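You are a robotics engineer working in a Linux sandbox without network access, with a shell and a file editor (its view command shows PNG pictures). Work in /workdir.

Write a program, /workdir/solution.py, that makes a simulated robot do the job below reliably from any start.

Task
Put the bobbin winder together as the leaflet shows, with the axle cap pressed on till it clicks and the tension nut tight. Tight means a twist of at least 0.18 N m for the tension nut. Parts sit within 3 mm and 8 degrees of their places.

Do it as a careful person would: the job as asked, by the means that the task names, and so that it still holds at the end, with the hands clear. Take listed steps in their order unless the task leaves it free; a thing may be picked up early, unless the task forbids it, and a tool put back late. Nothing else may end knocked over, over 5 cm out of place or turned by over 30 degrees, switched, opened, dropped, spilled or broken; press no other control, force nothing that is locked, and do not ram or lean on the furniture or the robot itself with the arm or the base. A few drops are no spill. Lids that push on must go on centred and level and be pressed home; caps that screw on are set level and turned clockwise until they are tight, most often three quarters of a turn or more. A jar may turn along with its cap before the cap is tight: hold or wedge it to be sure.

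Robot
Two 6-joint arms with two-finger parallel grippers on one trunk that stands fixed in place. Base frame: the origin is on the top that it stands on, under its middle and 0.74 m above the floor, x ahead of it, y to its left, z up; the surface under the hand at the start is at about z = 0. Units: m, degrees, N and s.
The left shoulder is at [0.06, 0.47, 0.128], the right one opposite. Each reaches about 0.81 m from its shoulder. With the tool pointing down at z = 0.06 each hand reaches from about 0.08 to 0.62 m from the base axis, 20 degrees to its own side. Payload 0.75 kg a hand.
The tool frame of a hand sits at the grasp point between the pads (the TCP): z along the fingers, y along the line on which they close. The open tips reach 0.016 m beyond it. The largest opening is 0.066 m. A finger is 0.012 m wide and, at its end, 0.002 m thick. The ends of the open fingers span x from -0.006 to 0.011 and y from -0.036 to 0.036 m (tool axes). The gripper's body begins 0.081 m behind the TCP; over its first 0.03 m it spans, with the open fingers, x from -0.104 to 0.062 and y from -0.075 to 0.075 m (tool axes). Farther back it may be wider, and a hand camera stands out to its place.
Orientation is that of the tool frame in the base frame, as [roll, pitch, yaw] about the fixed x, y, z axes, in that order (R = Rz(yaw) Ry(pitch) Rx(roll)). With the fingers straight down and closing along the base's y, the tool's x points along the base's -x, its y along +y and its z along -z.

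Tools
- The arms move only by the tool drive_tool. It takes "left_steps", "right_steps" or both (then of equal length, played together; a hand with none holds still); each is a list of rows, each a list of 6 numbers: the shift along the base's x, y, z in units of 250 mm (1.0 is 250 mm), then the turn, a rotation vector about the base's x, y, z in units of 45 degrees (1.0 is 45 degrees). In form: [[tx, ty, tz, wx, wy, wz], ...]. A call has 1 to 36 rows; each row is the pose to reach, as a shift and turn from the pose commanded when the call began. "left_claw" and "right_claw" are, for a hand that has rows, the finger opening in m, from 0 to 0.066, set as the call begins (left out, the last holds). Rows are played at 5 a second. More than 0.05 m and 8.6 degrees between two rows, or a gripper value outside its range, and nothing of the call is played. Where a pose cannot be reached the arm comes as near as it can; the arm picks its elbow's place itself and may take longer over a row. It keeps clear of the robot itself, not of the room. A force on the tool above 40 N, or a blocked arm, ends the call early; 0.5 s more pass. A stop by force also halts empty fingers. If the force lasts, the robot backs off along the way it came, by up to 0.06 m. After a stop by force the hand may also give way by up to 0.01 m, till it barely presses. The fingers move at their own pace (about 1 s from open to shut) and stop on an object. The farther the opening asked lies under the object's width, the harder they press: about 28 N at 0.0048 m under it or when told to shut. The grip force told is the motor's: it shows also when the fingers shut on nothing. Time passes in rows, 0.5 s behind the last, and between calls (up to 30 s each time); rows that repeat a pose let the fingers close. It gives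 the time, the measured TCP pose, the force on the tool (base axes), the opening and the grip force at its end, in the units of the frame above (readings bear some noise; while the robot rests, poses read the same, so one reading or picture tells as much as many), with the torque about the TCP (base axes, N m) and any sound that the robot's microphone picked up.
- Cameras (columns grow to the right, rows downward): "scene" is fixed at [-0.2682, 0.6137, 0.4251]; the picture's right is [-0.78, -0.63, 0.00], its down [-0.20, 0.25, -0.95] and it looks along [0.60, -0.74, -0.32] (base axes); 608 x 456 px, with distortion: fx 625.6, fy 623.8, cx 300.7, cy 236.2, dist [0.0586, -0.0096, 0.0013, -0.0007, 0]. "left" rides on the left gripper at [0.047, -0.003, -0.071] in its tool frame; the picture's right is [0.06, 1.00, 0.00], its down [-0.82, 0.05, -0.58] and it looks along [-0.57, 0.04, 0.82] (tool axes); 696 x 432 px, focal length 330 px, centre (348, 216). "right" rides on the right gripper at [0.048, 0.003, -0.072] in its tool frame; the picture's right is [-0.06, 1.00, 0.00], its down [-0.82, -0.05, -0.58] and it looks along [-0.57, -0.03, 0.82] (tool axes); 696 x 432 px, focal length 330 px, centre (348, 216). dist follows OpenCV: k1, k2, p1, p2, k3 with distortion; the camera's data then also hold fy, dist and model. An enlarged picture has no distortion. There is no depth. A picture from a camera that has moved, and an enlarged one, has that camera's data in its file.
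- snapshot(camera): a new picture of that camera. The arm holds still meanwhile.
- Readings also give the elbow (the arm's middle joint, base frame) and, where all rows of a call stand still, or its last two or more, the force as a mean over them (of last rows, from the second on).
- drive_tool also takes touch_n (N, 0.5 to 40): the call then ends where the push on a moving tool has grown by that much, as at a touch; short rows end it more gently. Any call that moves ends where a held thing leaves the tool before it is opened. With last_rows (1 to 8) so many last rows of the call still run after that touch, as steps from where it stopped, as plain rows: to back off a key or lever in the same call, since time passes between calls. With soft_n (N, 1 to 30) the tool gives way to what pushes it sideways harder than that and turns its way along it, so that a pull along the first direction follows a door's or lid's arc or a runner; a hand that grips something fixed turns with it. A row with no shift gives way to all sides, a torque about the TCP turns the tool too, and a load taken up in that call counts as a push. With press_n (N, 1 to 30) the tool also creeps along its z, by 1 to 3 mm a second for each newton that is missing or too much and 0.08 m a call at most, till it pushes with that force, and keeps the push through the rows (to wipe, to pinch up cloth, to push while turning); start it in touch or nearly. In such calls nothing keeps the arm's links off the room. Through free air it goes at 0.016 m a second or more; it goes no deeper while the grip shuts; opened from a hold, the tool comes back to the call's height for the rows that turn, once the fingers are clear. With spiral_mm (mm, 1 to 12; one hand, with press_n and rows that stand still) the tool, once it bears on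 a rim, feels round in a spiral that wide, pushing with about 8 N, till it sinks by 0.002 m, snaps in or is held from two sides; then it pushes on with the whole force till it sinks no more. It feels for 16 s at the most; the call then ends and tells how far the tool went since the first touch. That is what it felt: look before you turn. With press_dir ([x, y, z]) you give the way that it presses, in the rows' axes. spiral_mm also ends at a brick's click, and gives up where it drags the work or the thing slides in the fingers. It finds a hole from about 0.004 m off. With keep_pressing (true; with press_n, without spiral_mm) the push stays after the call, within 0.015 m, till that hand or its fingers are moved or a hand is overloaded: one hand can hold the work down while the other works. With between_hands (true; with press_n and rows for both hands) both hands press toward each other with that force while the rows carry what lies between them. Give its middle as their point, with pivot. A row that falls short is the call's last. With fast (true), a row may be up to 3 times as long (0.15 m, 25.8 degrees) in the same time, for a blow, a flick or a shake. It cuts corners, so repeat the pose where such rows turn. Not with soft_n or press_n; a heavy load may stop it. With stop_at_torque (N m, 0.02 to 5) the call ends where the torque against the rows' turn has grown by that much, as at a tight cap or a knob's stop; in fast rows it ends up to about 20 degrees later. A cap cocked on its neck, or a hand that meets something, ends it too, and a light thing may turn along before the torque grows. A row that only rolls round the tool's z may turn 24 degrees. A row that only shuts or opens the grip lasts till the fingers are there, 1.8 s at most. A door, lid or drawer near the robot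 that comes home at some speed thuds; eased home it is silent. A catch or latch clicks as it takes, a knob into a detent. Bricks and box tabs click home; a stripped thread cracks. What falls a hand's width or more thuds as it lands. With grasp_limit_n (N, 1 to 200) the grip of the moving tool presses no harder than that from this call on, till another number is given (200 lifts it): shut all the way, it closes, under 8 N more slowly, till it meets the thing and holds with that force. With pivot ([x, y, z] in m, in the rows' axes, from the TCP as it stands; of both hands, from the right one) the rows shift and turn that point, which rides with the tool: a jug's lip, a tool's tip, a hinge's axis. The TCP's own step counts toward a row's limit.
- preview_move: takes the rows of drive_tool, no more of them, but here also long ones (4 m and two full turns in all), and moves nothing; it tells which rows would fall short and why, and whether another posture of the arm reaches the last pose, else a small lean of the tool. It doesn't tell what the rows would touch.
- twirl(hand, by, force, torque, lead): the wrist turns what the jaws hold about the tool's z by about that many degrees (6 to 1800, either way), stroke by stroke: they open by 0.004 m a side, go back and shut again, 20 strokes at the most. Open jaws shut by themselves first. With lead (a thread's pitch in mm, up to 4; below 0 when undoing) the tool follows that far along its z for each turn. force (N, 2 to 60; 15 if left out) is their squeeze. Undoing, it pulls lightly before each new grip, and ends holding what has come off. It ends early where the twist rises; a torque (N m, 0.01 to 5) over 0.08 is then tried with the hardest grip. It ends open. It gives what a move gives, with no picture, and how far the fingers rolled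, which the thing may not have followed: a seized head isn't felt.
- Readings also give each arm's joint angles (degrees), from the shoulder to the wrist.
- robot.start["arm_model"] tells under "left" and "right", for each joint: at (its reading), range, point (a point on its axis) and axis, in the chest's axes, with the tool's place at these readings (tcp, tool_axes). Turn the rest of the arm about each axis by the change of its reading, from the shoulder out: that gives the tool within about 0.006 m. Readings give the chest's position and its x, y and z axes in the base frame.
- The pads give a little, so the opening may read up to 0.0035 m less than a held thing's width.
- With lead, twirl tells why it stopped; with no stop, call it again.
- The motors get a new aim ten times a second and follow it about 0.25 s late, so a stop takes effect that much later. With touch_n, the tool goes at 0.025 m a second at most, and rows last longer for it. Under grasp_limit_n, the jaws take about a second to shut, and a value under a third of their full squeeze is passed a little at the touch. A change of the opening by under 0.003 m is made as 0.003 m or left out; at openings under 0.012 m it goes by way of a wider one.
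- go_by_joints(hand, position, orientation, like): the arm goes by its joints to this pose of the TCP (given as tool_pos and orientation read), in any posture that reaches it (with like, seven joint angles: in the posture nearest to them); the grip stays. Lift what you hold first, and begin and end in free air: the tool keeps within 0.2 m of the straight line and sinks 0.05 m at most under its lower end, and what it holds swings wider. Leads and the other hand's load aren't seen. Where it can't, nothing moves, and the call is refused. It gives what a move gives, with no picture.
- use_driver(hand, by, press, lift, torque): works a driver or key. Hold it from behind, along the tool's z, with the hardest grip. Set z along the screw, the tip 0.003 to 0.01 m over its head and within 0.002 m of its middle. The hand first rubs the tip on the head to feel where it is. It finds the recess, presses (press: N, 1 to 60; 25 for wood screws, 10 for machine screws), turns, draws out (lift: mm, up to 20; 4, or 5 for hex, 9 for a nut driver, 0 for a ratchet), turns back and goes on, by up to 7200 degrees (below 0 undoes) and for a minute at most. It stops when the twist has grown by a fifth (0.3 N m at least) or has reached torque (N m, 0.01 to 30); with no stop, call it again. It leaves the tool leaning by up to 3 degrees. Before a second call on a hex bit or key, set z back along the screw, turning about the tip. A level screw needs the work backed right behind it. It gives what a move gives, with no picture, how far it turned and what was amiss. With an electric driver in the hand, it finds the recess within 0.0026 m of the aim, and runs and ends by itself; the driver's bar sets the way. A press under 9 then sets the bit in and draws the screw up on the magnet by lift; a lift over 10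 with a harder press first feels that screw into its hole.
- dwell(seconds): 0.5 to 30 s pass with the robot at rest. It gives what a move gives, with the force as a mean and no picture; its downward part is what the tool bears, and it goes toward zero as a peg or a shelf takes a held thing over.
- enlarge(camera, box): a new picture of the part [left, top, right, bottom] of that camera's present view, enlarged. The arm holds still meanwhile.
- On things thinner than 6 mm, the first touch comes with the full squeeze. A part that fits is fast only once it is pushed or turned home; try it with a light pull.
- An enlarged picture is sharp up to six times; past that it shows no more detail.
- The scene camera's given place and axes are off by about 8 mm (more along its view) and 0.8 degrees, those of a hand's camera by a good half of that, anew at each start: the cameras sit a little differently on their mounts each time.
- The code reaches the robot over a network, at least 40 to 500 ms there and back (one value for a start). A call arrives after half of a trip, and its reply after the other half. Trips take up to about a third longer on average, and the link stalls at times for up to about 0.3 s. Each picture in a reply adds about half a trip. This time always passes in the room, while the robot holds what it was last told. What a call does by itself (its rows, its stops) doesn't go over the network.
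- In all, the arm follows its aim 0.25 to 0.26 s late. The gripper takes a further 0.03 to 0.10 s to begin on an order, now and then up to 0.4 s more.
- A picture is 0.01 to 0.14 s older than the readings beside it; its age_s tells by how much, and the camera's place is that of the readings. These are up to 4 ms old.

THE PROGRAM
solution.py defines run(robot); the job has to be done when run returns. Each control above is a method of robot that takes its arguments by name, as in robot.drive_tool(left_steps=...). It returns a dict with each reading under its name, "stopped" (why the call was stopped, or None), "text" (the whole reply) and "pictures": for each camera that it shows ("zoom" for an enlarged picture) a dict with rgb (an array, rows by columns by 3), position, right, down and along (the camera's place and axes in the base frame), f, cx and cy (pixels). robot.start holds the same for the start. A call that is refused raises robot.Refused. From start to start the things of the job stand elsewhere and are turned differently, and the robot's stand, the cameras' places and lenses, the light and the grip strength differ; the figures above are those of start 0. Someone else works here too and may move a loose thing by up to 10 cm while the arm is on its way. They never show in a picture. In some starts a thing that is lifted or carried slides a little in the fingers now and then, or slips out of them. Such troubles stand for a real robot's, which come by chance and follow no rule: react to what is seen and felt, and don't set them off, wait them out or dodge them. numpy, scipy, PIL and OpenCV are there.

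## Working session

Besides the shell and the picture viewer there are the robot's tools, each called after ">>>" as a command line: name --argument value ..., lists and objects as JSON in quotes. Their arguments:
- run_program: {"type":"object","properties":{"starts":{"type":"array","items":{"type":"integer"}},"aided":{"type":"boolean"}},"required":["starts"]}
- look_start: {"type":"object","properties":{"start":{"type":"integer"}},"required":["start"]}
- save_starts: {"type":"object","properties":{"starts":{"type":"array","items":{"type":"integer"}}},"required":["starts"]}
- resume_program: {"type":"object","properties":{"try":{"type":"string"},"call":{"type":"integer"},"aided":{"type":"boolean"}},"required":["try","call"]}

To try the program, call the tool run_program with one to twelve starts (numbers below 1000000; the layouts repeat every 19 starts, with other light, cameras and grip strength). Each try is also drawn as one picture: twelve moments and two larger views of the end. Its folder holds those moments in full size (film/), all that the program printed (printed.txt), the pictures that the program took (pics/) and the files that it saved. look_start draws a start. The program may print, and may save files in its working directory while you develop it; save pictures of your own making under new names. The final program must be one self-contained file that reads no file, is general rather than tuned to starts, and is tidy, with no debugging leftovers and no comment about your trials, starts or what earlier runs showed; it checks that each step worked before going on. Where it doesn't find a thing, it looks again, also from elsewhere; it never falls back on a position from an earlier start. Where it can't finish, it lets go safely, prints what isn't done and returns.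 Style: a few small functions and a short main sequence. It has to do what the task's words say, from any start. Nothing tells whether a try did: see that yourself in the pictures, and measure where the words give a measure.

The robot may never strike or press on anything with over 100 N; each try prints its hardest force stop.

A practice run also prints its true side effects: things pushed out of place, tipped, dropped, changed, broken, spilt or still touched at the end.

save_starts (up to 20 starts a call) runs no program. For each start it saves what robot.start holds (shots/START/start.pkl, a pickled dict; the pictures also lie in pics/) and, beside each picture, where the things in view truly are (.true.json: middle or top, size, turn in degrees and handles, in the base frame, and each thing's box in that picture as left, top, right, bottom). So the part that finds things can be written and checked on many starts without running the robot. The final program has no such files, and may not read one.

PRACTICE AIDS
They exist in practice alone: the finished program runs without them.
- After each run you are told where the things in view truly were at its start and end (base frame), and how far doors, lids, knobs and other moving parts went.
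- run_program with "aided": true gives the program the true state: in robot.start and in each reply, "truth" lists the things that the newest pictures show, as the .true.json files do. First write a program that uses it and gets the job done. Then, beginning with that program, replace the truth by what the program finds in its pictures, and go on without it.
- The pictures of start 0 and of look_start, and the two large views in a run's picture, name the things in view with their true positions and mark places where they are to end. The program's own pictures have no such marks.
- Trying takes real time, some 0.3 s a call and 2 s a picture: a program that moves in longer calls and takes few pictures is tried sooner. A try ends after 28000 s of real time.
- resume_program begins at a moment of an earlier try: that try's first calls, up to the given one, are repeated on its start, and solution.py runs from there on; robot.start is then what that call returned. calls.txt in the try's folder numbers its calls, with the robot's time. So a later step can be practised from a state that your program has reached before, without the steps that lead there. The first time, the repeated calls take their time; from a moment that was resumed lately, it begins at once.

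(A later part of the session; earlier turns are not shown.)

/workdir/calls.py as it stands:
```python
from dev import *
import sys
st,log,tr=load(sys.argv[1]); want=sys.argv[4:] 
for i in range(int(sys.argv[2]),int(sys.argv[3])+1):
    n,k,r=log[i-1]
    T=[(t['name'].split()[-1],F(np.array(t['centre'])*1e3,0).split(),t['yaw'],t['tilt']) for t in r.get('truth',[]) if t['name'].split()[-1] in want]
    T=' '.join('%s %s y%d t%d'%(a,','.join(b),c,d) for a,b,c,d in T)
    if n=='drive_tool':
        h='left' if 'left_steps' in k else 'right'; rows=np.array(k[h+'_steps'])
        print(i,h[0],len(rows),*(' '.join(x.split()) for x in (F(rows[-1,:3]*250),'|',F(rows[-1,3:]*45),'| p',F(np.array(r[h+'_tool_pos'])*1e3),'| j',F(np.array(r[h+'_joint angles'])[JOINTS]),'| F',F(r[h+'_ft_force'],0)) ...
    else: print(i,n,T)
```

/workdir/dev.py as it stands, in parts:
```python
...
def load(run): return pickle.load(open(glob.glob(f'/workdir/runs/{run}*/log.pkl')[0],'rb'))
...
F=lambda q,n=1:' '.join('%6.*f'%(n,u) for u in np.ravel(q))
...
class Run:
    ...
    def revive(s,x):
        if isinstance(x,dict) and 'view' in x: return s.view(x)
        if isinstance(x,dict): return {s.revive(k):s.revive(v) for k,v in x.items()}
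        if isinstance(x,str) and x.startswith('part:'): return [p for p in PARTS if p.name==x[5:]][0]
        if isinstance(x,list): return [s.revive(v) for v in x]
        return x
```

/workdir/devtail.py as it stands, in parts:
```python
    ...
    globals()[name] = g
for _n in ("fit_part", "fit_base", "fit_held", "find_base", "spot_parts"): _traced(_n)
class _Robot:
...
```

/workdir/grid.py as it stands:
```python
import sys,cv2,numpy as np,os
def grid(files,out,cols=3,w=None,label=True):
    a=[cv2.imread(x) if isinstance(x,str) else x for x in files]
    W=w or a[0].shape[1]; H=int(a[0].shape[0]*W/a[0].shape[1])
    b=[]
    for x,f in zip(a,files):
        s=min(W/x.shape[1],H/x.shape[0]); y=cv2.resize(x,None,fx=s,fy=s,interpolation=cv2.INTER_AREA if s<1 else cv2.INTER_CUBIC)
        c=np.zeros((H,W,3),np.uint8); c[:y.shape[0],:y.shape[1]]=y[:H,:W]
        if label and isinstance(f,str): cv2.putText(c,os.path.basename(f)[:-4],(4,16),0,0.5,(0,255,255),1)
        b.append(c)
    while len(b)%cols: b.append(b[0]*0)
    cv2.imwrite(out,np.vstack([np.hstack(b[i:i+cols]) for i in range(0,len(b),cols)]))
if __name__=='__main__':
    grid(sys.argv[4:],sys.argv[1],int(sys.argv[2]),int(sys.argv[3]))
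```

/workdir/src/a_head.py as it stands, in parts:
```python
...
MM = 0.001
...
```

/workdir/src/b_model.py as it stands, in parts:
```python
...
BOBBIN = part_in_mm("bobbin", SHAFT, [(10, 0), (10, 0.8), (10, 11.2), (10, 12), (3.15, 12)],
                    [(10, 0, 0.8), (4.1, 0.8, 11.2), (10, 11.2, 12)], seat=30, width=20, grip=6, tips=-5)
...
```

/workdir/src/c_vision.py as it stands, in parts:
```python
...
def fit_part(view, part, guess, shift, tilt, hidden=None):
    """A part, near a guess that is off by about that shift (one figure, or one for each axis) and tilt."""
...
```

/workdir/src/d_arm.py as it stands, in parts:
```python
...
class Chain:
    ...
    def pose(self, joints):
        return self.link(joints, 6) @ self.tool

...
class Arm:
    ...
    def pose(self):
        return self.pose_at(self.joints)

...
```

View /workdir/v/a.png

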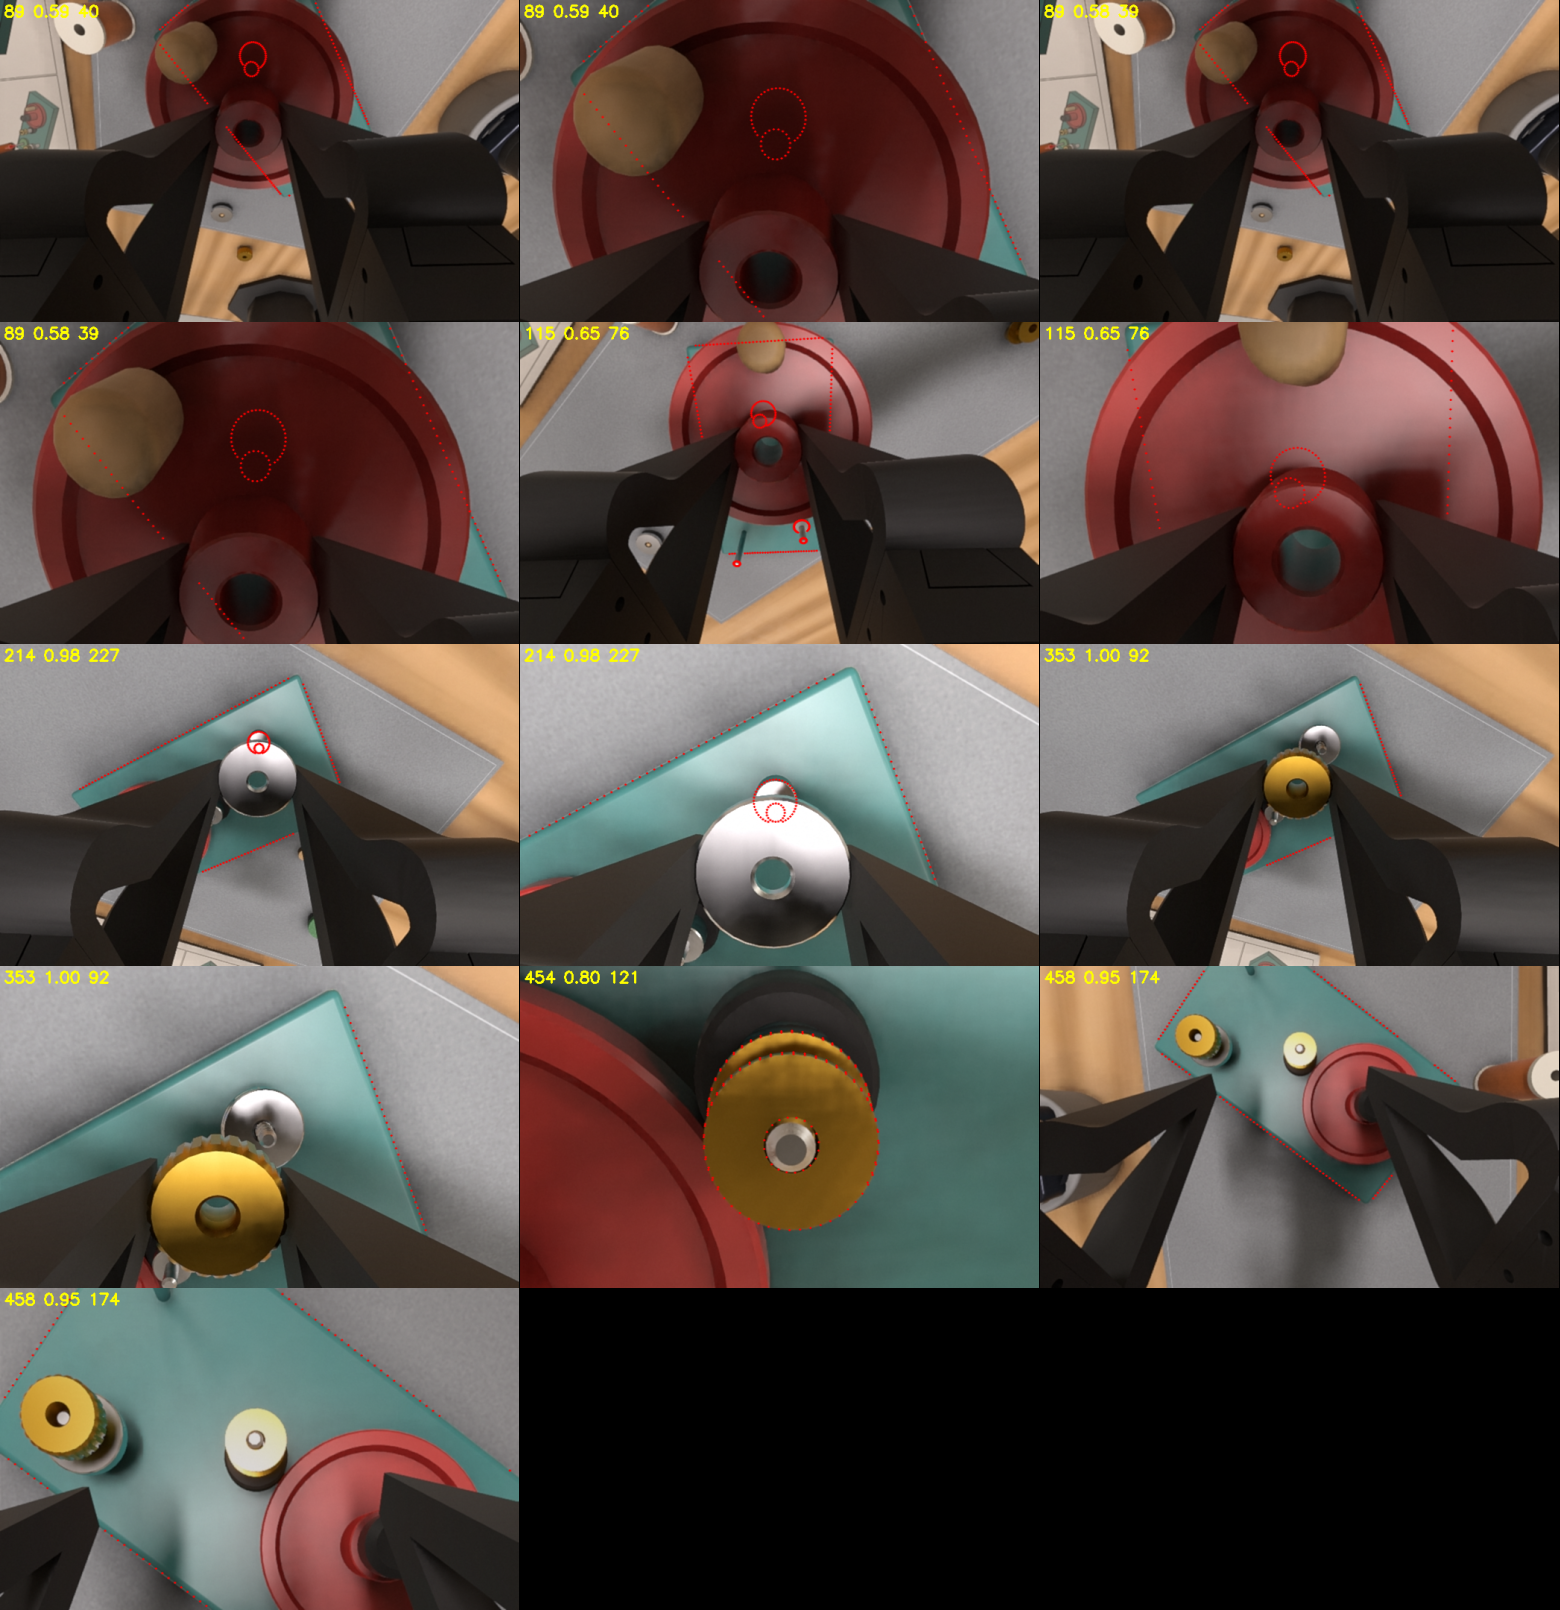

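```bash
cd /workdir && python3 calls.py 026 644 653 | cut -c1-150; python3 - <<'EOF'
from dev import *
S=pickle.load(open('runs/026_start10/states.pkl','rb'))
for i in (30,200,290,300,310,360,400,420,470,560,645,646,647,648,649,650):
    while i not in S: i+=1
    a=S[i]['arms'][0]; print(i,'sag',F(np.degrees(a['sag'])),'lag',F(np.degrees(a['lag'])))
r=Run('026')
items=[(n,r.revive(a),res) for name,n,a,k,res,t in r.trace if name=='fit_part' and a[1]=='part:bobbin' and n in(454,459,463,502,506,510,658,662,666)]
for rad in (10,10.15,10.3,10.45):
    p=replace(BOBBIN,rings=np.array([(rad,0),(rad,.8),(rad,11.2),(rad,12),(3.15,12)])*MM,drums=np.array([(rad,0,.8),(4.1,.8,11.2),(rad,11.2,12)])*MM)
    out=[]
    for n,a,res in items:
        f=fit_part(a[0],p,*a[2:5]); out.append('%.1f/%.2f'%((f.pose[2,3]-a[2][2,3])*1e3,f.share))
    print(rad,*out)
EOF
```

```text
644 l 6 -28.3 42.8 -43.6 | 7.8 0.1 -3.9 | p 214.4 72.8 98.9 | j 67.3 16.5 93.0 3.5 70.2 69.7 | F 5 -10 -0 T 0.07 g 0.0192 
645 enlarge 
646 l 2 8.9 -23.5 -13.7 | -1.1 -1.1 0.9 | p 222.9 53.4 90.0 | j 67.3 19.6 90.1 3.2 68.0 69.8 | F -3 9 -1 T -0.06 g 0.0192 
647 l 1 1.6 -2.3 -2.8 | 0.9 -0.2 0.8 | p 224.9 49.9 87.1 | j 67.6 20.9 88.6 2.4 68.7 71.3 | F -3 9 -1 T -0.08 g 0.0192 
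648 l 1 0.8 -0.4 0.3 | 0.4 -0.0 0.3 | p 225.3 49.1 88.0 | j 67.6 21.2 88.1 2.4 69.2 71.4 | F -3 9 -1 T -0.1 g 0.0192 
649 l 1 0.4 0.2 0.2 | 0.3 -0.0 0.2 | p 226.1 49.0 87.6 | j 67.7 21.3 87.9 1.9 69.4 71.9 | F -2 10 -1 T -0.08 g 0.0192 
650 l 1 2.8 1.6 0.2 | 0.2 0.3 0.8 | p 225.1 49.2 87.6 | j 67.7 21.5 87.6 2.1 70.0 72.3 | F -4 9 -1 T -0.08 g 0.0192 
651 l 1 2.1 -5.3 10.6 | -1.1 -0.5 -0.7 | p 228.4 43.4 96.6 | j 67.7 21.6 85.7 1.9 71.0 72.3 | F -3 8 -1 T 0.09 g 0.0192 
652 l 7 -6.0 14.2 -11.3 | 0.9 0.7 -0.3 | p 223.7 52.9 83.5 | j 67.6 20.7 89.8 2.3 68.0 71.5 | F 2 -7 -3 T 0.12 g 0.0192 
653 l 3 -0.4 2.4 -10.7 | 0.6 0.2 0.6 | p 224.3 53.2 80.8 | j 67.5 20.7 90.4 2.4 67.2 71.6 | F 3 -10 2 T -0.03 g 0.0192 
30 sag    0.3   -0.3    1.5   -0.1   -2.3    0.6 lag   -0.2   -0.6   -0.4   -0.1    0.1   -0.3
200 sag    0.6   -0.2    1.3   -0.1   -2.1    0.4 lag    0.2   -0.6    0.4   -0.1   -0.1    0.3
290 sag    0.2   -0.4    0.5   -0.0   -1.6   -0.1 lag    0.2   -0.6    0.4   -0.1   -0.1    0.3
300 sag    0.4   13.1   15.3   -1.4  -30.9    0.2 lag   -0.0    4.4   -2.4    1.0    0.6    0.5
310 sag    0.5    2.5   30.4   -1.3  -35.6    0.0 lag    0.1    0.4   -0.2    0.4    0.0   76.1
360 sag   -0.1   15.6    4.1    3.9  -19.4    6.6 lag   -0.3   -0.5    0.3    0.1    0.1   -0.2
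400 sag    1.0   24.9   13.0   -8.2  -45.4   24.1 lag   -0.7    1.1   -1.7    0.5    0.8 -112.6
420 sag    1.0   12.6   17.1   -2.9  -35.0    4.4 lag   -0.2    0.6    0.4    0.1   -0.1    0.3
470 sag   -0.2   21.9   12.7   -1.3  -43.6   14.1 lag    0.2    0.4   -0.5   -0.7    0.5    0.9
560 sag    2.0   21.4   10.7  -11.1  -34.7   24.2 lag   -0.1    0.6   -0.5   -0.0    0.2   -0.3
645 sag    2.1   20.3   12.1  -10.6  -34.4   23.0 lag    0.2    1.0   -0.0   -0.2   -0.0    0.4
646 sag    2.2   21.3   10.5  -11.3  -33.0   24.4 lag    0.3    1.2   -1.3   -0.5    0.8    1.0
647 sag    2.2   21.6    9.9  -11.4  -32.3   24.7 lag    0.2    0.8   -0.9   -0.3    0.8    0.6
648 sag    2.2   21.6    9.7  -11.5  -31.8   24.9 lag    0.2    0.7   -0.7   -0.2    0.6    0.6
649 sag    2.2   21.6    9.5  -11.4  -31.4   24.9 lag    0.2    0.6   -0.6    0.0    0.6    0.3
650 sag    2.2   21.6    9.5  -11.4  -31.3   24.8 lag   -0.3    0.6   -0.4    0.1    0.2    0.1
10 3.1/0.80 2.6/0.90 4.6/1.00 3.4/0.80 4.5/0.98 4.5/0.95 3.1/0.82 4.1/1.00 4.2/0.99
10.15 1.1/0.78 0.5/0.93 2.4/1.00 1.6/0.80 2.4/0.96 2.2/0.95 1.2/0.80 2.1/1.00 1.9/0.99
10.3 -0.9/0.80 -1.6/0.95 0.2/0.94 -0.3/0.81 0.4/0.94 -0.1/0.94 -0.7/0.85 0.1/0.98 -0.4/0.97
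10.45 -2.9/0.78 -3.8/0.94 -2.0/0.93 -2.1/0.77 -1.5/0.95 -2.5/0.95 -2.6/0.78 -1.9/0.94 -2.7/0.96
```

```bash
cd /workdir; ls; wc -l src/*.py; cat src/a_head.py src/b_model.py
```

```text
X.pkl
X12.pkl
X2.pkl
an10.py
an10b.py
an11.py
an12.py
an12b.py
an20.py
an21.py
an22.py
an23.py
build.py
calls.py
cover.py
cover2.py
cover3.py
dev.py
devtail.py
eng0.py
extra.py
grid.py
kin0.py
lay.py
lib0.py
main_aided.py
main_servo.py
main_survey.py
main_t.py
main_t2.py
mbase.py
mbase2.py
mfing.py
mfing2.py
mont.py
mpart.py
pics
plot.py
rep.py
runs
shots
showfits.py
solution.py
src
start0
t1.py
t2.py
t3.py
t4.py
t5.py
truthp.py
v
   94 src/a_head.py
   77 src/b_model.py
  341 src/c_vision.py
  221 src/d_arm.py
  106 src/e_bench.py
   89 src/f_survey.py
   24 src/g_find.py
  113 src/h_plan.py
  200 src/i_work.py
   57 src/j_steps.py
 1322 total
"""Puts the bobbin winder together in the order of its leaflet.

The hand cameras measure the fingers, the winder base and each part by fitting their outlines to
the edges in a picture. Lengths are in m unless they are multiplied by MM, angles in degrees unless
they are joint angles. A pose is a 4 x 4 matrix in the robot's base frame.
"""
from collections import namedtuple
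from dataclasses import dataclass, replace
from functools import cached_property, lru_cache, partial
from itertools import product

import cv2
import numpy as np
from scipy.ndimage import gaussian_filter1d, maximum_filter
from scipy.optimize import least_squares
from scipy.spatial.transform import Rotation

MM = 0.001
X, Y, Z = np.eye(3)


# ---------------------------------------------------------------- poses

def unit(v):
    return v / np.maximum(np.linalg.norm(v, axis=-1, keepdims=True), 1e-12)


def frame(rotation=np.eye(3), position=(0, 0, 0)):
    pose = np.eye(4)
    pose[:3, :3], pose[:3, 3] = rotation, position
    return pose


def inverse(pose):
    return frame(pose[:3, :3].T, -pose[:3, 3] @ pose[:3, :3])


def carry(pose, points):
    return np.asarray(points) @ pose[:3, :3].T + pose[:3, 3]


def shifted(pose, by):
    return frame(pose[:3, :3], pose[:3, 3] + by)


def spin(rotvec):
    """The rotation matrix of a rotation vector in radians."""
    return cv2.Rodrigues(np.asarray(rotvec, float))[0]


def turn(axis, degrees):
    return spin(np.radians(degrees) * axis)


def turn_onto(a, b):
    """The least rotation that takes the direction a to the direction b."""
    axis = np.cross(a, b)
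    return spin(unit(axis) * np.arctan2(np.linalg.norm(axis), a @ b))


def turned(pose, rotation, about):
    return frame(rotation @ pose[:3, :3], about + rotation @ (pose[:3, 3] - about))


def difference(a, b):
    """Shift and rotation vector that lead from pose a to pose b."""
    return np.r_[b[:3, 3] - a[:3, 3], Rotation.from_matrix(b[:3, :3] @ a[:3, :3].T).as_rotvec()]


def moved(pose, by):
    return frame(spin(by[3:]) @ pose[:3, :3], pose[:3, 3] + by[:3])


def angle(a, b):
    return np.degrees(np.arccos(np.clip(unit(a) @ unit(b), -1, 1)))


def heading(v):
    return np.degrees(np.arctan2(v[1], v[0]))


def wrapped(degrees):
    return (degrees + 180) % 360 - 180


def upright(pose):
    return frame(turn_onto(pose[:3, 2], Z) @ pose[:3, :3], pose[:3, 3])


def pointing_down(yaw=0.0, lean=0.0):
    """Tool axes: the hand camera faces along yaw, and lean tips the fingers back toward it."""
    return turn(Z, yaw) @ turn(Y, lean) @ np.diag([-1.0, 1.0, -1.0])


# ---------------------------------------------------------------- the things of the job

Pin = namedtuple("Pin", "foot radius top collar seat")


@dataclass(eq=False)
class Part:
    """A turned part. Its frame is in the middle of its underside, which ends at the height seat.

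    rings are its edges (radius, height) and drums its solid lengths (radius, bottom, top). The
    fingers take it where it has this width, round the height grip and with their tips not below tips.
    """
    name: str
    pin: Pin
    rings: np.ndarray
    drums: np.ndarray
    radius: float
    height: float
    seat: float
    width: float
    grip: float
    tips: float


def pin_in_mm(x, y, *sizes):
    return Pin(np.array([x, y, 0]) * MM, *np.multiply(sizes, MM))


def part_in_mm(name, pin, rings, drums, **sizes):
    rings, drums = np.multiply(rings, MM), np.multiply(drums, MM)
    return Part(name, pin, rings, drums, *rings.max(0), **{key: size * MM for key, size in sizes.items()})


# The winder base's frame is in the middle of its plate's top, x toward the axle.
PLATE, PLATE_ROUNDING, PLATE_TOP = np.array([220, 124, 20]) * MM, 3 * MM, 26 * MM
BOARD = np.array([330, 600, 6]) * MM
AXLE = pin_in_mm(52, 0, 5, 44.8, 11, 3.9)
STUB = pin_in_mm(-6, 0, 3, 23.6, 7, 3.9)
STUD = pin_in_mm(-62, -32, 3, 42.5, 8, 18)
SPOOL_PIN = pin_in_mm(-78, 32, 3, 52.8, 0, 0)
SHAFT = pin_in_mm(-6, 0, 2.8, 45, 8, 30)
PINS = (AXLE, STUB, STUD, SPOOL_PIN)

SPINDLE = part_in_mm("tyred spindle", STUB,
                     [(12.5, 1.5), (12.5, 10.5), (8, 12), (8, 25.5), (7.5, 26), (2.8, 26), (2.8, 40), (1.8, 41)],
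                     [(12.5, 1.5, 10.5), (8, 12, 25.5), (2.8, 26, 40)], seat=4, width=16, grip=21, tips=15)
WHEEL = part_in_mm("crank wheel", AXLE, [(45, 1), (45, 11), (44, 12), (39, 12), (37, 9), (13, 9), (13, 29.3), (5.25, 29.3)],
                   [(45, 1, 9), (13, 9, 29.3)], seat=4, width=26, grip=22, tips=14)
HANDLE = part_in_mm("crank handle", None, [(7, 12), (7, 39.5), (4.5, 42)], [(7, 12, 39.5)], seat=0, width=14, grip=0, tips=0)
HANDLE_FOOT = 34 * MM * X
CAP = part_in_mm("axle cap", AXLE, [(11, 0), (11, 13), (8, 16)], [(11, 0, 13), (8, 13, 16)], seat=35, width=22, grip=8, tips=2)
DISC = part_in_mm("tension disc", STUD, [(15, 0.5), (15, 3.5), (14.5, 4), (4.3, 4)], [(15, 0.5, 3.5)],
                  seat=18, width=30, grip=2, tips=-6)
UPPER_DISC = replace(DISC, name="second tension disc", seat=DISC.seat + DISC.height)
NUT = part_in_mm("tension nut", STUD, [(12.8, 5), (12.8, 14), (12, 15), (4.1, 15), (8, 0)], [(8, 0, 5), (12.8, 5, 14)],
                 seat=26, width=26, grip=9.5, tips=2)
NUT_START = 32.5 * MM  # the height at which it meets the thread
BOBBIN = part_in_mm("bobbin", SHAFT, [(10, 0), (10, 0.8), (10, 11.2), (10, 12), (3.15, 12)],
                    [(10, 0, 0.8), (4.1, 0.8, 11.2), (10, 11.2, 12)], seat=30, width=20, grip=6, tips=-5)
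FELT = part_in_mm("spool felt", SPOOL_PIN, [(20, 0.5), (20, 4.5), (19.5, 5), (4.6, 5), (3.6, 4)], [(20, 0.5, 4.5)],
                  seat=0, width=40, grip=2.5, tips=-5.5)
SPOOL = part_in_mm("thread spool", SPOOL_PIN, [(15, 0), (15, 3), (14.25, 3), (15, 53), (15, 56), (3.45, 56)],
                   [(15, 0, 3), (14.25, 3, 53), (15, 53, 56)], seat=5, width=29, grip=47, tips=38)
KNOB = part_in_mm("short pin", STUB, [(3, 19.6)], [(3, 0, 19.6)], seat=4, width=6, grip=11, tips=3)  # to slide the base by
PARTS = (SPINDLE, WHEEL, CAP, DISC, UPPER_DISC, NUT, BOBBIN, FELT, SPOOL)

# A finger in the tool frame, y counted from its inner face: what it covers in a picture, and its
# edges there (from, to, the way out, samples).
TIP = np.array([3, 0, 16]) * MM
FINGER_COVER = np.array([(7.8, 0, 16), (7.8, 1.6, 16), (15.8, 19, -24), (15.8, 300, -24), (-28, 300, -55),
                         (-28, 7, -55), (-1.8, 0, 15.5)]) * MM
FINGER_EDGES = (((7.8, 1.6, 16), (11.8, 10.25, -3.8), (0, 1, 1), 16),
                ((-1.8, -0.1, 15.5), (-12.5, 2.9, -13.8), (0, -1, 0), 18),
                ((7.8, 0.05, 16), (-1.8, -0.1, 15.5), (0, -1, 1), 12),
                ((7.8, 0.05, 16), (7.8, 1.6, 16), (1, 0, 1), 2))
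```

```bash
cd /workdir; cat src/c_vision.py
```

```text
# ---------------------------------------------------------------- pictures

def camera_pose(picture):
    axes = np.array([picture["right"], picture["down"], picture["along"]]).T
    return frame(Rotation.from_matrix(axes).as_matrix(), picture["position"])


class View:
    """A picture with its camera and, for a hand camera, the pose and opening of that hand."""

    def __init__(self, picture, camera, tool=None, gap=0.0):
        self.rgb, self.camera, self.tool, self.gap = picture["rgb"], camera, tool, gap
        self.eye, self.f = camera[:3, 3], picture["f"]
        self.middle = np.array([picture["cx"], picture["cy"]]) - 0.5
        self.size = np.array(self.rgb.shape[1::-1])
        if "dist" in picture:
            lens = np.array([[self.f, 0, self.middle[0]], [0, picture["fy"], self.middle[1]], [0, 0, 1]])
            pinhole = np.array([[self.f, 0, self.middle[0]], [0, self.f, self.middle[1]], [0, 0, 1]])
            self.rgb = cv2.undistort(self.rgb, lens, np.asarray(picture["dist"], float), None, pinhole)

    def place(self, tool, mount):
        self.tool, self.camera, self.eye = tool, tool @ mount, carry(tool, mount[:3, 3])

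    def depth(self, points):
        return np.maximum((points - self.eye) @ self.camera[:3, 2], 2 * MM)

    def pixels(self, points):
        across = (points - self.eye) @ self.camera[:3, :2]
        return self.middle + self.f * across / self.depth(points)[..., None]

    def on_level(self, pixels, height):
        """Where the rays through these pixels meet a level plane."""
        rays = (np.asarray(pixels) - self.middle) / self.f @ self.camera[:3, :2].T + self.camera[:3, 2]
        return self.eye + rays * (height - self.eye[2]) / np.minimum(rays[..., 2:], -0.01)

    @cached_property
    def colour(self):
        return cv2.GaussianBlur(self.rgb.astype(np.float32), (0, 0), 0.7)

    @cached_property
    def teal(self):
        red, green = self.colour[..., 0], self.colour[..., 1]
        return (green - red) / (cv2.GaussianBlur(green, (0, 0), 6) + 30)

    @cached_property
    def dark(self):
        return 0.5 / (1 + (self.colour.mean(2) / 75) ** 3)

    def channel(self, kinds):
        return self.dark if kinds[0] == DARK_INSIDE else self.teal

    @cached_property
    def blind(self):
        """The pixels at the picture's border and on the fingers."""
        free = np.ones(self.rgb.shape[:2], np.uint8)
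        for side in (1, -1) if self.tool is not None else ():
            corners = (FINGER_COVER + self.gap / 2 * Y) * [1, side, 1]
            cv2.fillPoly(free, [self.pixels(carry(self.tool, corners)).astype(np.int32)], 0)
        blind = cv2.distanceTransform(free, cv2.DIST_L2, 3) < self.f * 0.009
        blind[:4] = blind[-4:] = blind[:, :4] = blind[:, -4:] = True
        return blind

    def shows(self, points):
        column, row = np.moveaxis(np.clip(self.pixels(points), 0, self.size - 1).astype(int), -1, 0)
        return ~self.blind[row, column]


def sample(image, pixels):
    pixels = np.asarray(pixels, np.float32)
    return cv2.remap(image, pixels[..., 0], pixels[..., 1], cv2.INTER_LINEAR, borderMode=cv2.BORDER_REPLICATE)


# ---------------------------------------------------------------- outlines
# An outline is an array with one row for each sample of an edge: its point, its tangent, the way
# out of the shape and what to look for there.

ANY_EDGE, TEAL_INSIDE, TEAL_OUTSIDE, DARK_INSIDE = 0, 1, -1, 2


def samples(points, tangents, outward, kind):
    return np.hstack([*np.broadcast_arrays(points, tangents, outward), np.full((len(points), 1), kind)])


def circle(middle, radius, count, kind=ANY_EDGE):
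    angles = (np.arange(count) + 0.5) * 2 * np.pi / count
    outward = np.stack([np.cos(angles), np.sin(angles), 0 * angles], 1)
    return samples(middle + radius * outward, np.cross(Z, outward), outward, kind)


def flank(a, b, radius, eye, toward, count, kind=ANY_EDGE):
    """One side of the silhouette of a rod from a to b."""
    along = unit(b - a)
    to_eye = eye - a - along * ((eye - a) @ along)
    across = unit(np.cross(along, to_eye))
    share = min(radius / np.linalg.norm(to_eye), 1.0)
    outward = unit(to_eye) * share + across * np.sign(across @ toward) * np.sqrt(1 - share ** 2)
    points = a + np.outer((np.arange(count) + 0.5) / count, b - a)
    return samples(points + radius * outward, along, outward, kind)


def behind(points, eye, drums):
    """Which points upright drums (x, y, radius, bottom, top) hide from the eye."""
    rays, hidden = eye - points, np.zeros(len(points), bool)
    rise = np.where(abs(rays[:, 2]) < 1e-9, 1e-9, rays[:, 2])
    for x, y, radius, bottom, top in drums:
        ends = np.sort([(bottom - points[:, 2]) / rise, (top - points[:, 2]) / rise], axis=0)
        first, last = np.maximum(ends[0], 0), np.minimum(ends[1], 1)
        offsets = points[:, :2] - [x, y]
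        nearest = np.clip(-(offsets * rays[:, :2]).sum(1) / ((rays[:, :2] ** 2).sum(1) + 1e-12), first, last)
        hidden |= (last > first) & (np.linalg.norm(offsets + nearest[:, None] * rays[:, :2], axis=1) < radius)
    return hidden


def part_outline(part, eye):
    rows = [circle(height * Z, radius, int(np.clip(radius / MM * 5, 20, 100))) for radius, height in part.rings]
    for radius, bottom, top in part.drums:
        count = int((top - bottom) / (1.6 * MM))
        if count >= 3 and np.linalg.norm(eye[:2]) > 1.3 * radius:
            rows += [flank(bottom * Z, top * Z, radius, eye, side * np.cross(Z, eye), count) for side in (1, -1)]
    rows = np.vstack(rows)
    solid = [(0, 0, radius - 0.15 * MM, bottom + 0.1 * MM, top - 0.1 * MM) for radius, bottom, top in part.drums]
    return rows[~behind(rows[:, :3], eye, solid)]


def base_outline(eye, fitted=()):
    """The rim of the plate and the bright faces of its pins, but not what fitted parts cover."""
    rows, half = [], PLATE[:2] / 2 - PLATE_ROUNDING
    for k, (out, along) in enumerate(((X, Y), (Y, X))):
        for side in (1, -1):
            middle, reach = side * half[k] * out - PLATE_ROUNDING * Z, (half[1 - k] - 4 * MM) * along
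            if side * eye[k] < half[k] + 2 * PLATE_ROUNDING:
                rows.append(flank(middle - reach, middle + reach, PLATE_ROUNDING, eye, side * out + Z,
                                  (36, 60)[k], TEAL_INSIDE))
    solid = []
    for pin in PINS:
        rows.append(circle(pin.foot + (pin.top - MM) * Z, pin.radius, 20, TEAL_OUTSIDE))
        if pin.collar:
            rows.append(circle(pin.foot + pin.seat * Z, pin.collar, 44, TEAL_OUTSIDE))
        solid.append((*pin.foot[:2], pin.radius + MM, 0, pin.top - 3 * MM))
    solid += [(*part.pin.foot[:2], part.radius + 2 * MM, 0, part.seat + part.height + 4 * MM) for part in fitted]
    rows = np.vstack(rows)
    return rows[~behind(rows[:, :3], eye, solid)]


def board_outline(eye):
    corners = np.array([(1, 1, 1), (-1, 1, 1), (-1, -1, 1), (1, -1, 1)]) * BOARD / 2
    return np.vstack([samples(np.linspace(a, b, 40), unit(b - a), np.cross(unit(b - a), Z), TEAL_INSIDE)
                      for a, b in zip(corners, np.roll(corners, -1, 0))])


def finger_outline(gap):
    rows = []
    for a, b, outward, count in FINGER_EDGES:
        points = (a + np.outer((np.arange(count) + 0.5) / count, np.subtract(b, a))) * MM + gap / 2 * Y
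        rows += [samples(points * mirror, unit(np.subtract(b, a)) * mirror, np.multiply(outward, mirror), DARK_INSIDE)
                 for mirror in ([1, 1, 1], [1, -1, 1])]
    return np.vstack(rows)


# ---------------------------------------------------------------- fitting outlines to pictures

Fit = namedtuple("Fit", "pose share count spread")
NO_FIT = Fit(np.eye(4), 0.0, 0, np.eye(6))


def placed_outline(view, outline, pose, hidden=None):
    """The samples that the view shows: their points, their normals in the picture and their kinds."""
    rows = outline(carry(inverse(pose), view.eye))
    points = carry(pose, rows[:, :3])
    shown = view.shows(points)
    if hidden:
        shown &= ~hidden(view, points)
    rows, points = rows[shown], points[shown]
    pixels = view.pixels(points)
    tangents, outward = (view.pixels(points + 1e-4 * rows[:, k:k + 3] @ pose[:3, :3].T) - pixels for k in (3, 6))
    normals = unit(tangents[:, ::-1] * [-1, 1])
    return points, normals * np.where((normals * outward).sum(1) < 0, -1, 1)[:, None], rows[:, 9]


def nearest_edges(view, points, normals, kinds, reach):
    """Pixels of the best edge along each normal, and which samples found one."""
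    pixels = view.pixels(points)
    limits = np.maximum(reach * view.f / view.depth(points), 2.0)[:, None]
    steps = np.arange(-np.ceil(limits.max()) - 3, np.ceil(limits.max()) + 3.1, 0.5)
    lines = pixels[:, None] + steps[:, None] * normals[:, None]
    beside = (normals[:, ::-1] * [-1, 1])[:, None]

    def slopes(image):
        return 2 * gaussian_filter1d(sum(sample(image, lines + k * beside) for k in (-1.5, 0, 1.5)) / 3, 1.6, 1, 1)

    if kinds.any():
        strength = -slopes(view.channel(kinds)) * np.sign(kinds)[:, None] / 0.009
    else:
        strength = np.linalg.norm(slopes(view.colour), axis=2) / 2.2
    peaks = (strength >= np.roll(strength, 1, 1)) & (strength > np.roll(strength, -1, 1))
    peaks &= (strength > 1) & (abs(steps) <= limits)
    best = np.clip((peaks * np.sqrt(abs(strength)) * np.exp(-0.5 * (steps / limits) ** 2)).argmax(1), 1, len(steps) - 2)
    a, b, c = (strength[np.arange(len(best)), best + k] for k in (-1, 0, 1))
    offsets = steps[best] + np.clip(0.25 * (a - c) / np.minimum(a - 2 * b + c, -1e-9), -0.25, 0.25)
    return pixels + offsets[:, None] * normals, peaks.any(1)


def misfits(view, pose, local, normals, edges):
    """How far samples lie from their edges, the derivative by the pose, and the noise, all in m."""
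    points = carry(pose, local)
    pixels, scale = view.pixels(points), view.depth(points) / view.f
    by_shift = np.c_[normals, -((pixels - view.middle) * normals).sum(1) / view.f] @ view.camera[:3, :3].T
    return (((pixels - edges) * normals).sum(1) * scale, np.c_[by_shift, np.cross(points - pose[:3, 3], by_shift)],
            np.hypot(0.3 * scale, 0.05 * MM))


def fit(views, outline, pose, reaches, guess, shift, tilt, hidden=None):
    """Draws the pose onto the edges, looking for them within each reach (mm) in turn.

    shift and tilt tell how far the guess may be off. The fit holds the pose, the share and count
    of the samples that lie on an edge, and the covariance of the pose.
    """
    prior = np.diag(np.r_[shift * np.ones(3), np.radians(tilt) * np.ones(3)] ** -2.0)
    for reach in np.multiply(reaches, MM):
        matches, shown = [], 0
        for view in views:
            points, normals, kinds = placed_outline(view, outline, pose, hidden)
            if len(points):
                edges, found = nearest_edges(view, points, normals, kinds, reach)
                matches.append((view, carry(inverse(pose), points[found]), normals[found], edges[found]))
                shown += len(points)
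        if not matches:
            return Fit(pose, 0.0, 0, np.linalg.inv(prior))
        for _ in range(4):
            errors, slopes, noise = map(np.concatenate, zip(*(misfits(m[0], pose, *m[1:]) for m in matches)))
            width = np.maximum(reach / 4, 1.5 * noise)
            weights = 1 / (1 + (errors / width) ** 2) ** 2 / (2 * width) ** 2
            stiffness = (slopes.T * weights) @ slopes + prior
            pose = moved(pose, np.linalg.solve(stiffness, prior @ difference(pose, guess) - slopes.T @ (weights * errors)))
    count = int((abs(errors) < 2.5 * noise).sum())
    return Fit(pose, count / shown, count, np.linalg.inv(stiffness))


def best_of(fits):
    return max(fits, key=lambda found: found.count * found.share ** 0.5, default=NO_FIT)


def edge_support(view, points, normals, kinds, shifts, step):
    """For each shift of the samples, how well edges run along them (0 to 1)."""
    blur = max(0.6 * step * view.f / view.depth(points).mean(), 0.8)
    if kinds.any():
        image = cv2.GaussianBlur(view.channel(kinds), (0, 0), blur)
        field = np.dstack([cv2.Sobel(image, -1, *d) / 8 for d in ((1, 0), (0, 1))])
    else:
        gx, gy = (cv2.Sobel(np.log(view.colour + 20), -1, *d) / 8 for d in ((1, 0), (0, 1)))
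        field = cv2.GaussianBlur(np.dstack([(gx * gx).sum(2), (gx * gy).sum(2), (gy * gy).sum(2)]), (0, 0), blur)
    field[view.blind] = 0
    scores, (nx, ny) = [], normals.T.astype(np.float32)
    for some in np.array_split(shifts, len(shifts) // 4000 + 1):
        values = np.moveaxis(sample(field, view.pixels(points + some[:, None])), -1, 0)
        if kinds.any():
            gx, gy = values
            strength = (-(gx * nx + gy * ny) * np.sign(kinds) - abs(gx * ny - gy * nx)) * blur / 0.03
        else:
            xx, xy, yy = values
            across = np.maximum(xx * nx * nx + 2 * xy * nx * ny + yy * ny * ny, 0)
            strength = (np.sqrt(across) - np.sqrt(np.maximum(xx + yy - across, 0))) * np.sqrt(blur) / 0.05
        strength = np.maximum(strength, 0)
        scores.append((strength / (1 + strength)).mean(1))
    return np.concatenate(scores)


def search(view, outline, pose, span, rise, step, hidden=None, keep=3):
    """The poses with the most edge support, within span beside the given one and rise along the ray."""
    points, normals, kinds = placed_outline(view, outline, pose, hidden)
    if len(points) < 10:
        return []
    ray = unit(pose[:3, 3] - view.eye)
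    beside = unit(np.cross(view.camera[:3, 1], ray))
    counts = int(span / step), int(span / step), int(rise / (5 * step))
    grid = np.stack(np.meshgrid(*(np.arange(-n, n + 1) for n in counts), indexing="ij"), -1)
    shifts = grid @ (step * np.array([beside, np.cross(ray, beside), 5 * ray]))
    every = slice(None, None, max(1, len(points) // 70))
    scores = edge_support(view, points[every], normals[every], kinds[every], shifts.reshape(-1, 3), step)
    scores = scores.reshape(grid.shape[:3])
    peaks = scores == maximum_filter(scores, (5, 5, 9))
    return [shifted(pose, shift) for shift in shifts[peaks][np.argsort(-scores[peaks])[:keep]]]


def fit_fingers(view, tool, gap):
    rows = finger_outline(gap)
    return best_of(fit([view], lambda eye: rows, pose, (3, 2, 1, 0.6, 0.6), pose, 0.02, 0.4)
                   for pose in search(view, lambda eye: rows, tool, 0.016, 0.028, 0.0008))


def fit_base(views, guess, shift, tilt, fitted=(), hidden=None):
    """The winder base, near a guess that is off by about that shift and tilt."""
    outline = partial(base_outline, fitted=fitted)
    starts, reaches = [guess], (3, 2, 1, 0.6, 0.6)
    if shift > 3 * MM:
        starts += search(views[0], outline, guess, 2.5 * shift, 2 * shift, 0.003, hidden, keep=2)
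        reaches = (8, 6, 4) + reaches
    return best_of(fit(views, outline, start, reaches, guess, shift, tilt, hidden) for start in starts)


def find_base(view):
    """The winder base, looked for all round the biggest teal patch."""
    grid = np.stack(np.meshgrid(np.arange(0, 0.6, 0.004), np.arange(-0.4, 0.4, 0.004), [PLATE_TOP]), -1)[:, :, 0]
    teal = (sample(view.teal, view.pixels(grid)) > 0.12) & view.shows(grid)
    count, patches, stats, _ = cv2.connectedComponentsWithStats(cv2.erode(teal.astype(np.uint8), np.ones((5, 5))))
    if count < 2 or stats[1:, cv2.CC_STAT_AREA].max() < 250:
        return NO_FIT
    middle = grid[patches == 1 + stats[1:, cv2.CC_STAT_AREA].argmax()].mean(0)
    found = best_of(fit_base([view], frame(turn(Z, yaw), middle), 0.02, 5.0) for yaw in range(0, 360, 10))
    return best_of(fit_base([view], found.pose @ frame(turn(Z, yaw)), 0.01, 5.0) for yaw in (0, 180))


def find_board(views, base):
    """The board on which the winder base stands."""
    guess = frame(position=base[:3, 3] * [1, 1, 0])
    starts = [frame(position=pose[:3, 3] * [1, 1, 0]) for view in views for pose in search(view, board_outline, guess, 0.16, 0, 0.005)]
    return best_of(fit(views, board_outline, start, (30, 20, 12, 8, 4), start, (0.1, 0.1, MM), (0.1, 0.1, 10)) for start in starts)


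def find_handle(view, wheel):
    """The wheel's pose, turned till its x points at the wooden handle, which is yellower than the wheel."""
    yaws = np.arange(0, 360, 2)
    poses = [wheel @ frame(turn(Z, yaw)) for yaw in yaws]
    points = np.array([carry(pose, HANDLE_FOOT + np.outer(np.linspace(0.014, 0.04, 10), Z)) for pose in poses])
    red, green, blue = np.moveaxis(sample(view.colour, view.pixels(points)), -1, 0)
    wooden = np.clip((green - blue) / (red + 20), 0, 0.2) * view.shows(points)
    return poses[gaussian_filter1d(wooden @ np.linspace(2, 1, 10), 3, mode="wrap").argmax()]


def fit_part(view, part, guess, shift, tilt, hidden=None):
    """A part, near a guess that is off by about that shift (one figure, or one for each axis) and tilt."""
    outline, step = partial(part_outline, part), max(part.radius / 22, 0.8 * MM)

    def fitted(start):
        return fit([view], outline, start, (2, 1.5, 1, 0.6, 0.4), guess, shift, tilt, hidden)

    found = best_of(map(fitted, [guess] + search(view, outline, guess, 2.5 * np.max(shift), 2 * np.min(shift), step, hidden)))
    ray = unit(found.pose[:3, 3] - view.eye)
    return best_of([found] + [fitted(shifted(found.pose, k * MM * ray)) for k in (-8, -4, 4, 8)])
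```

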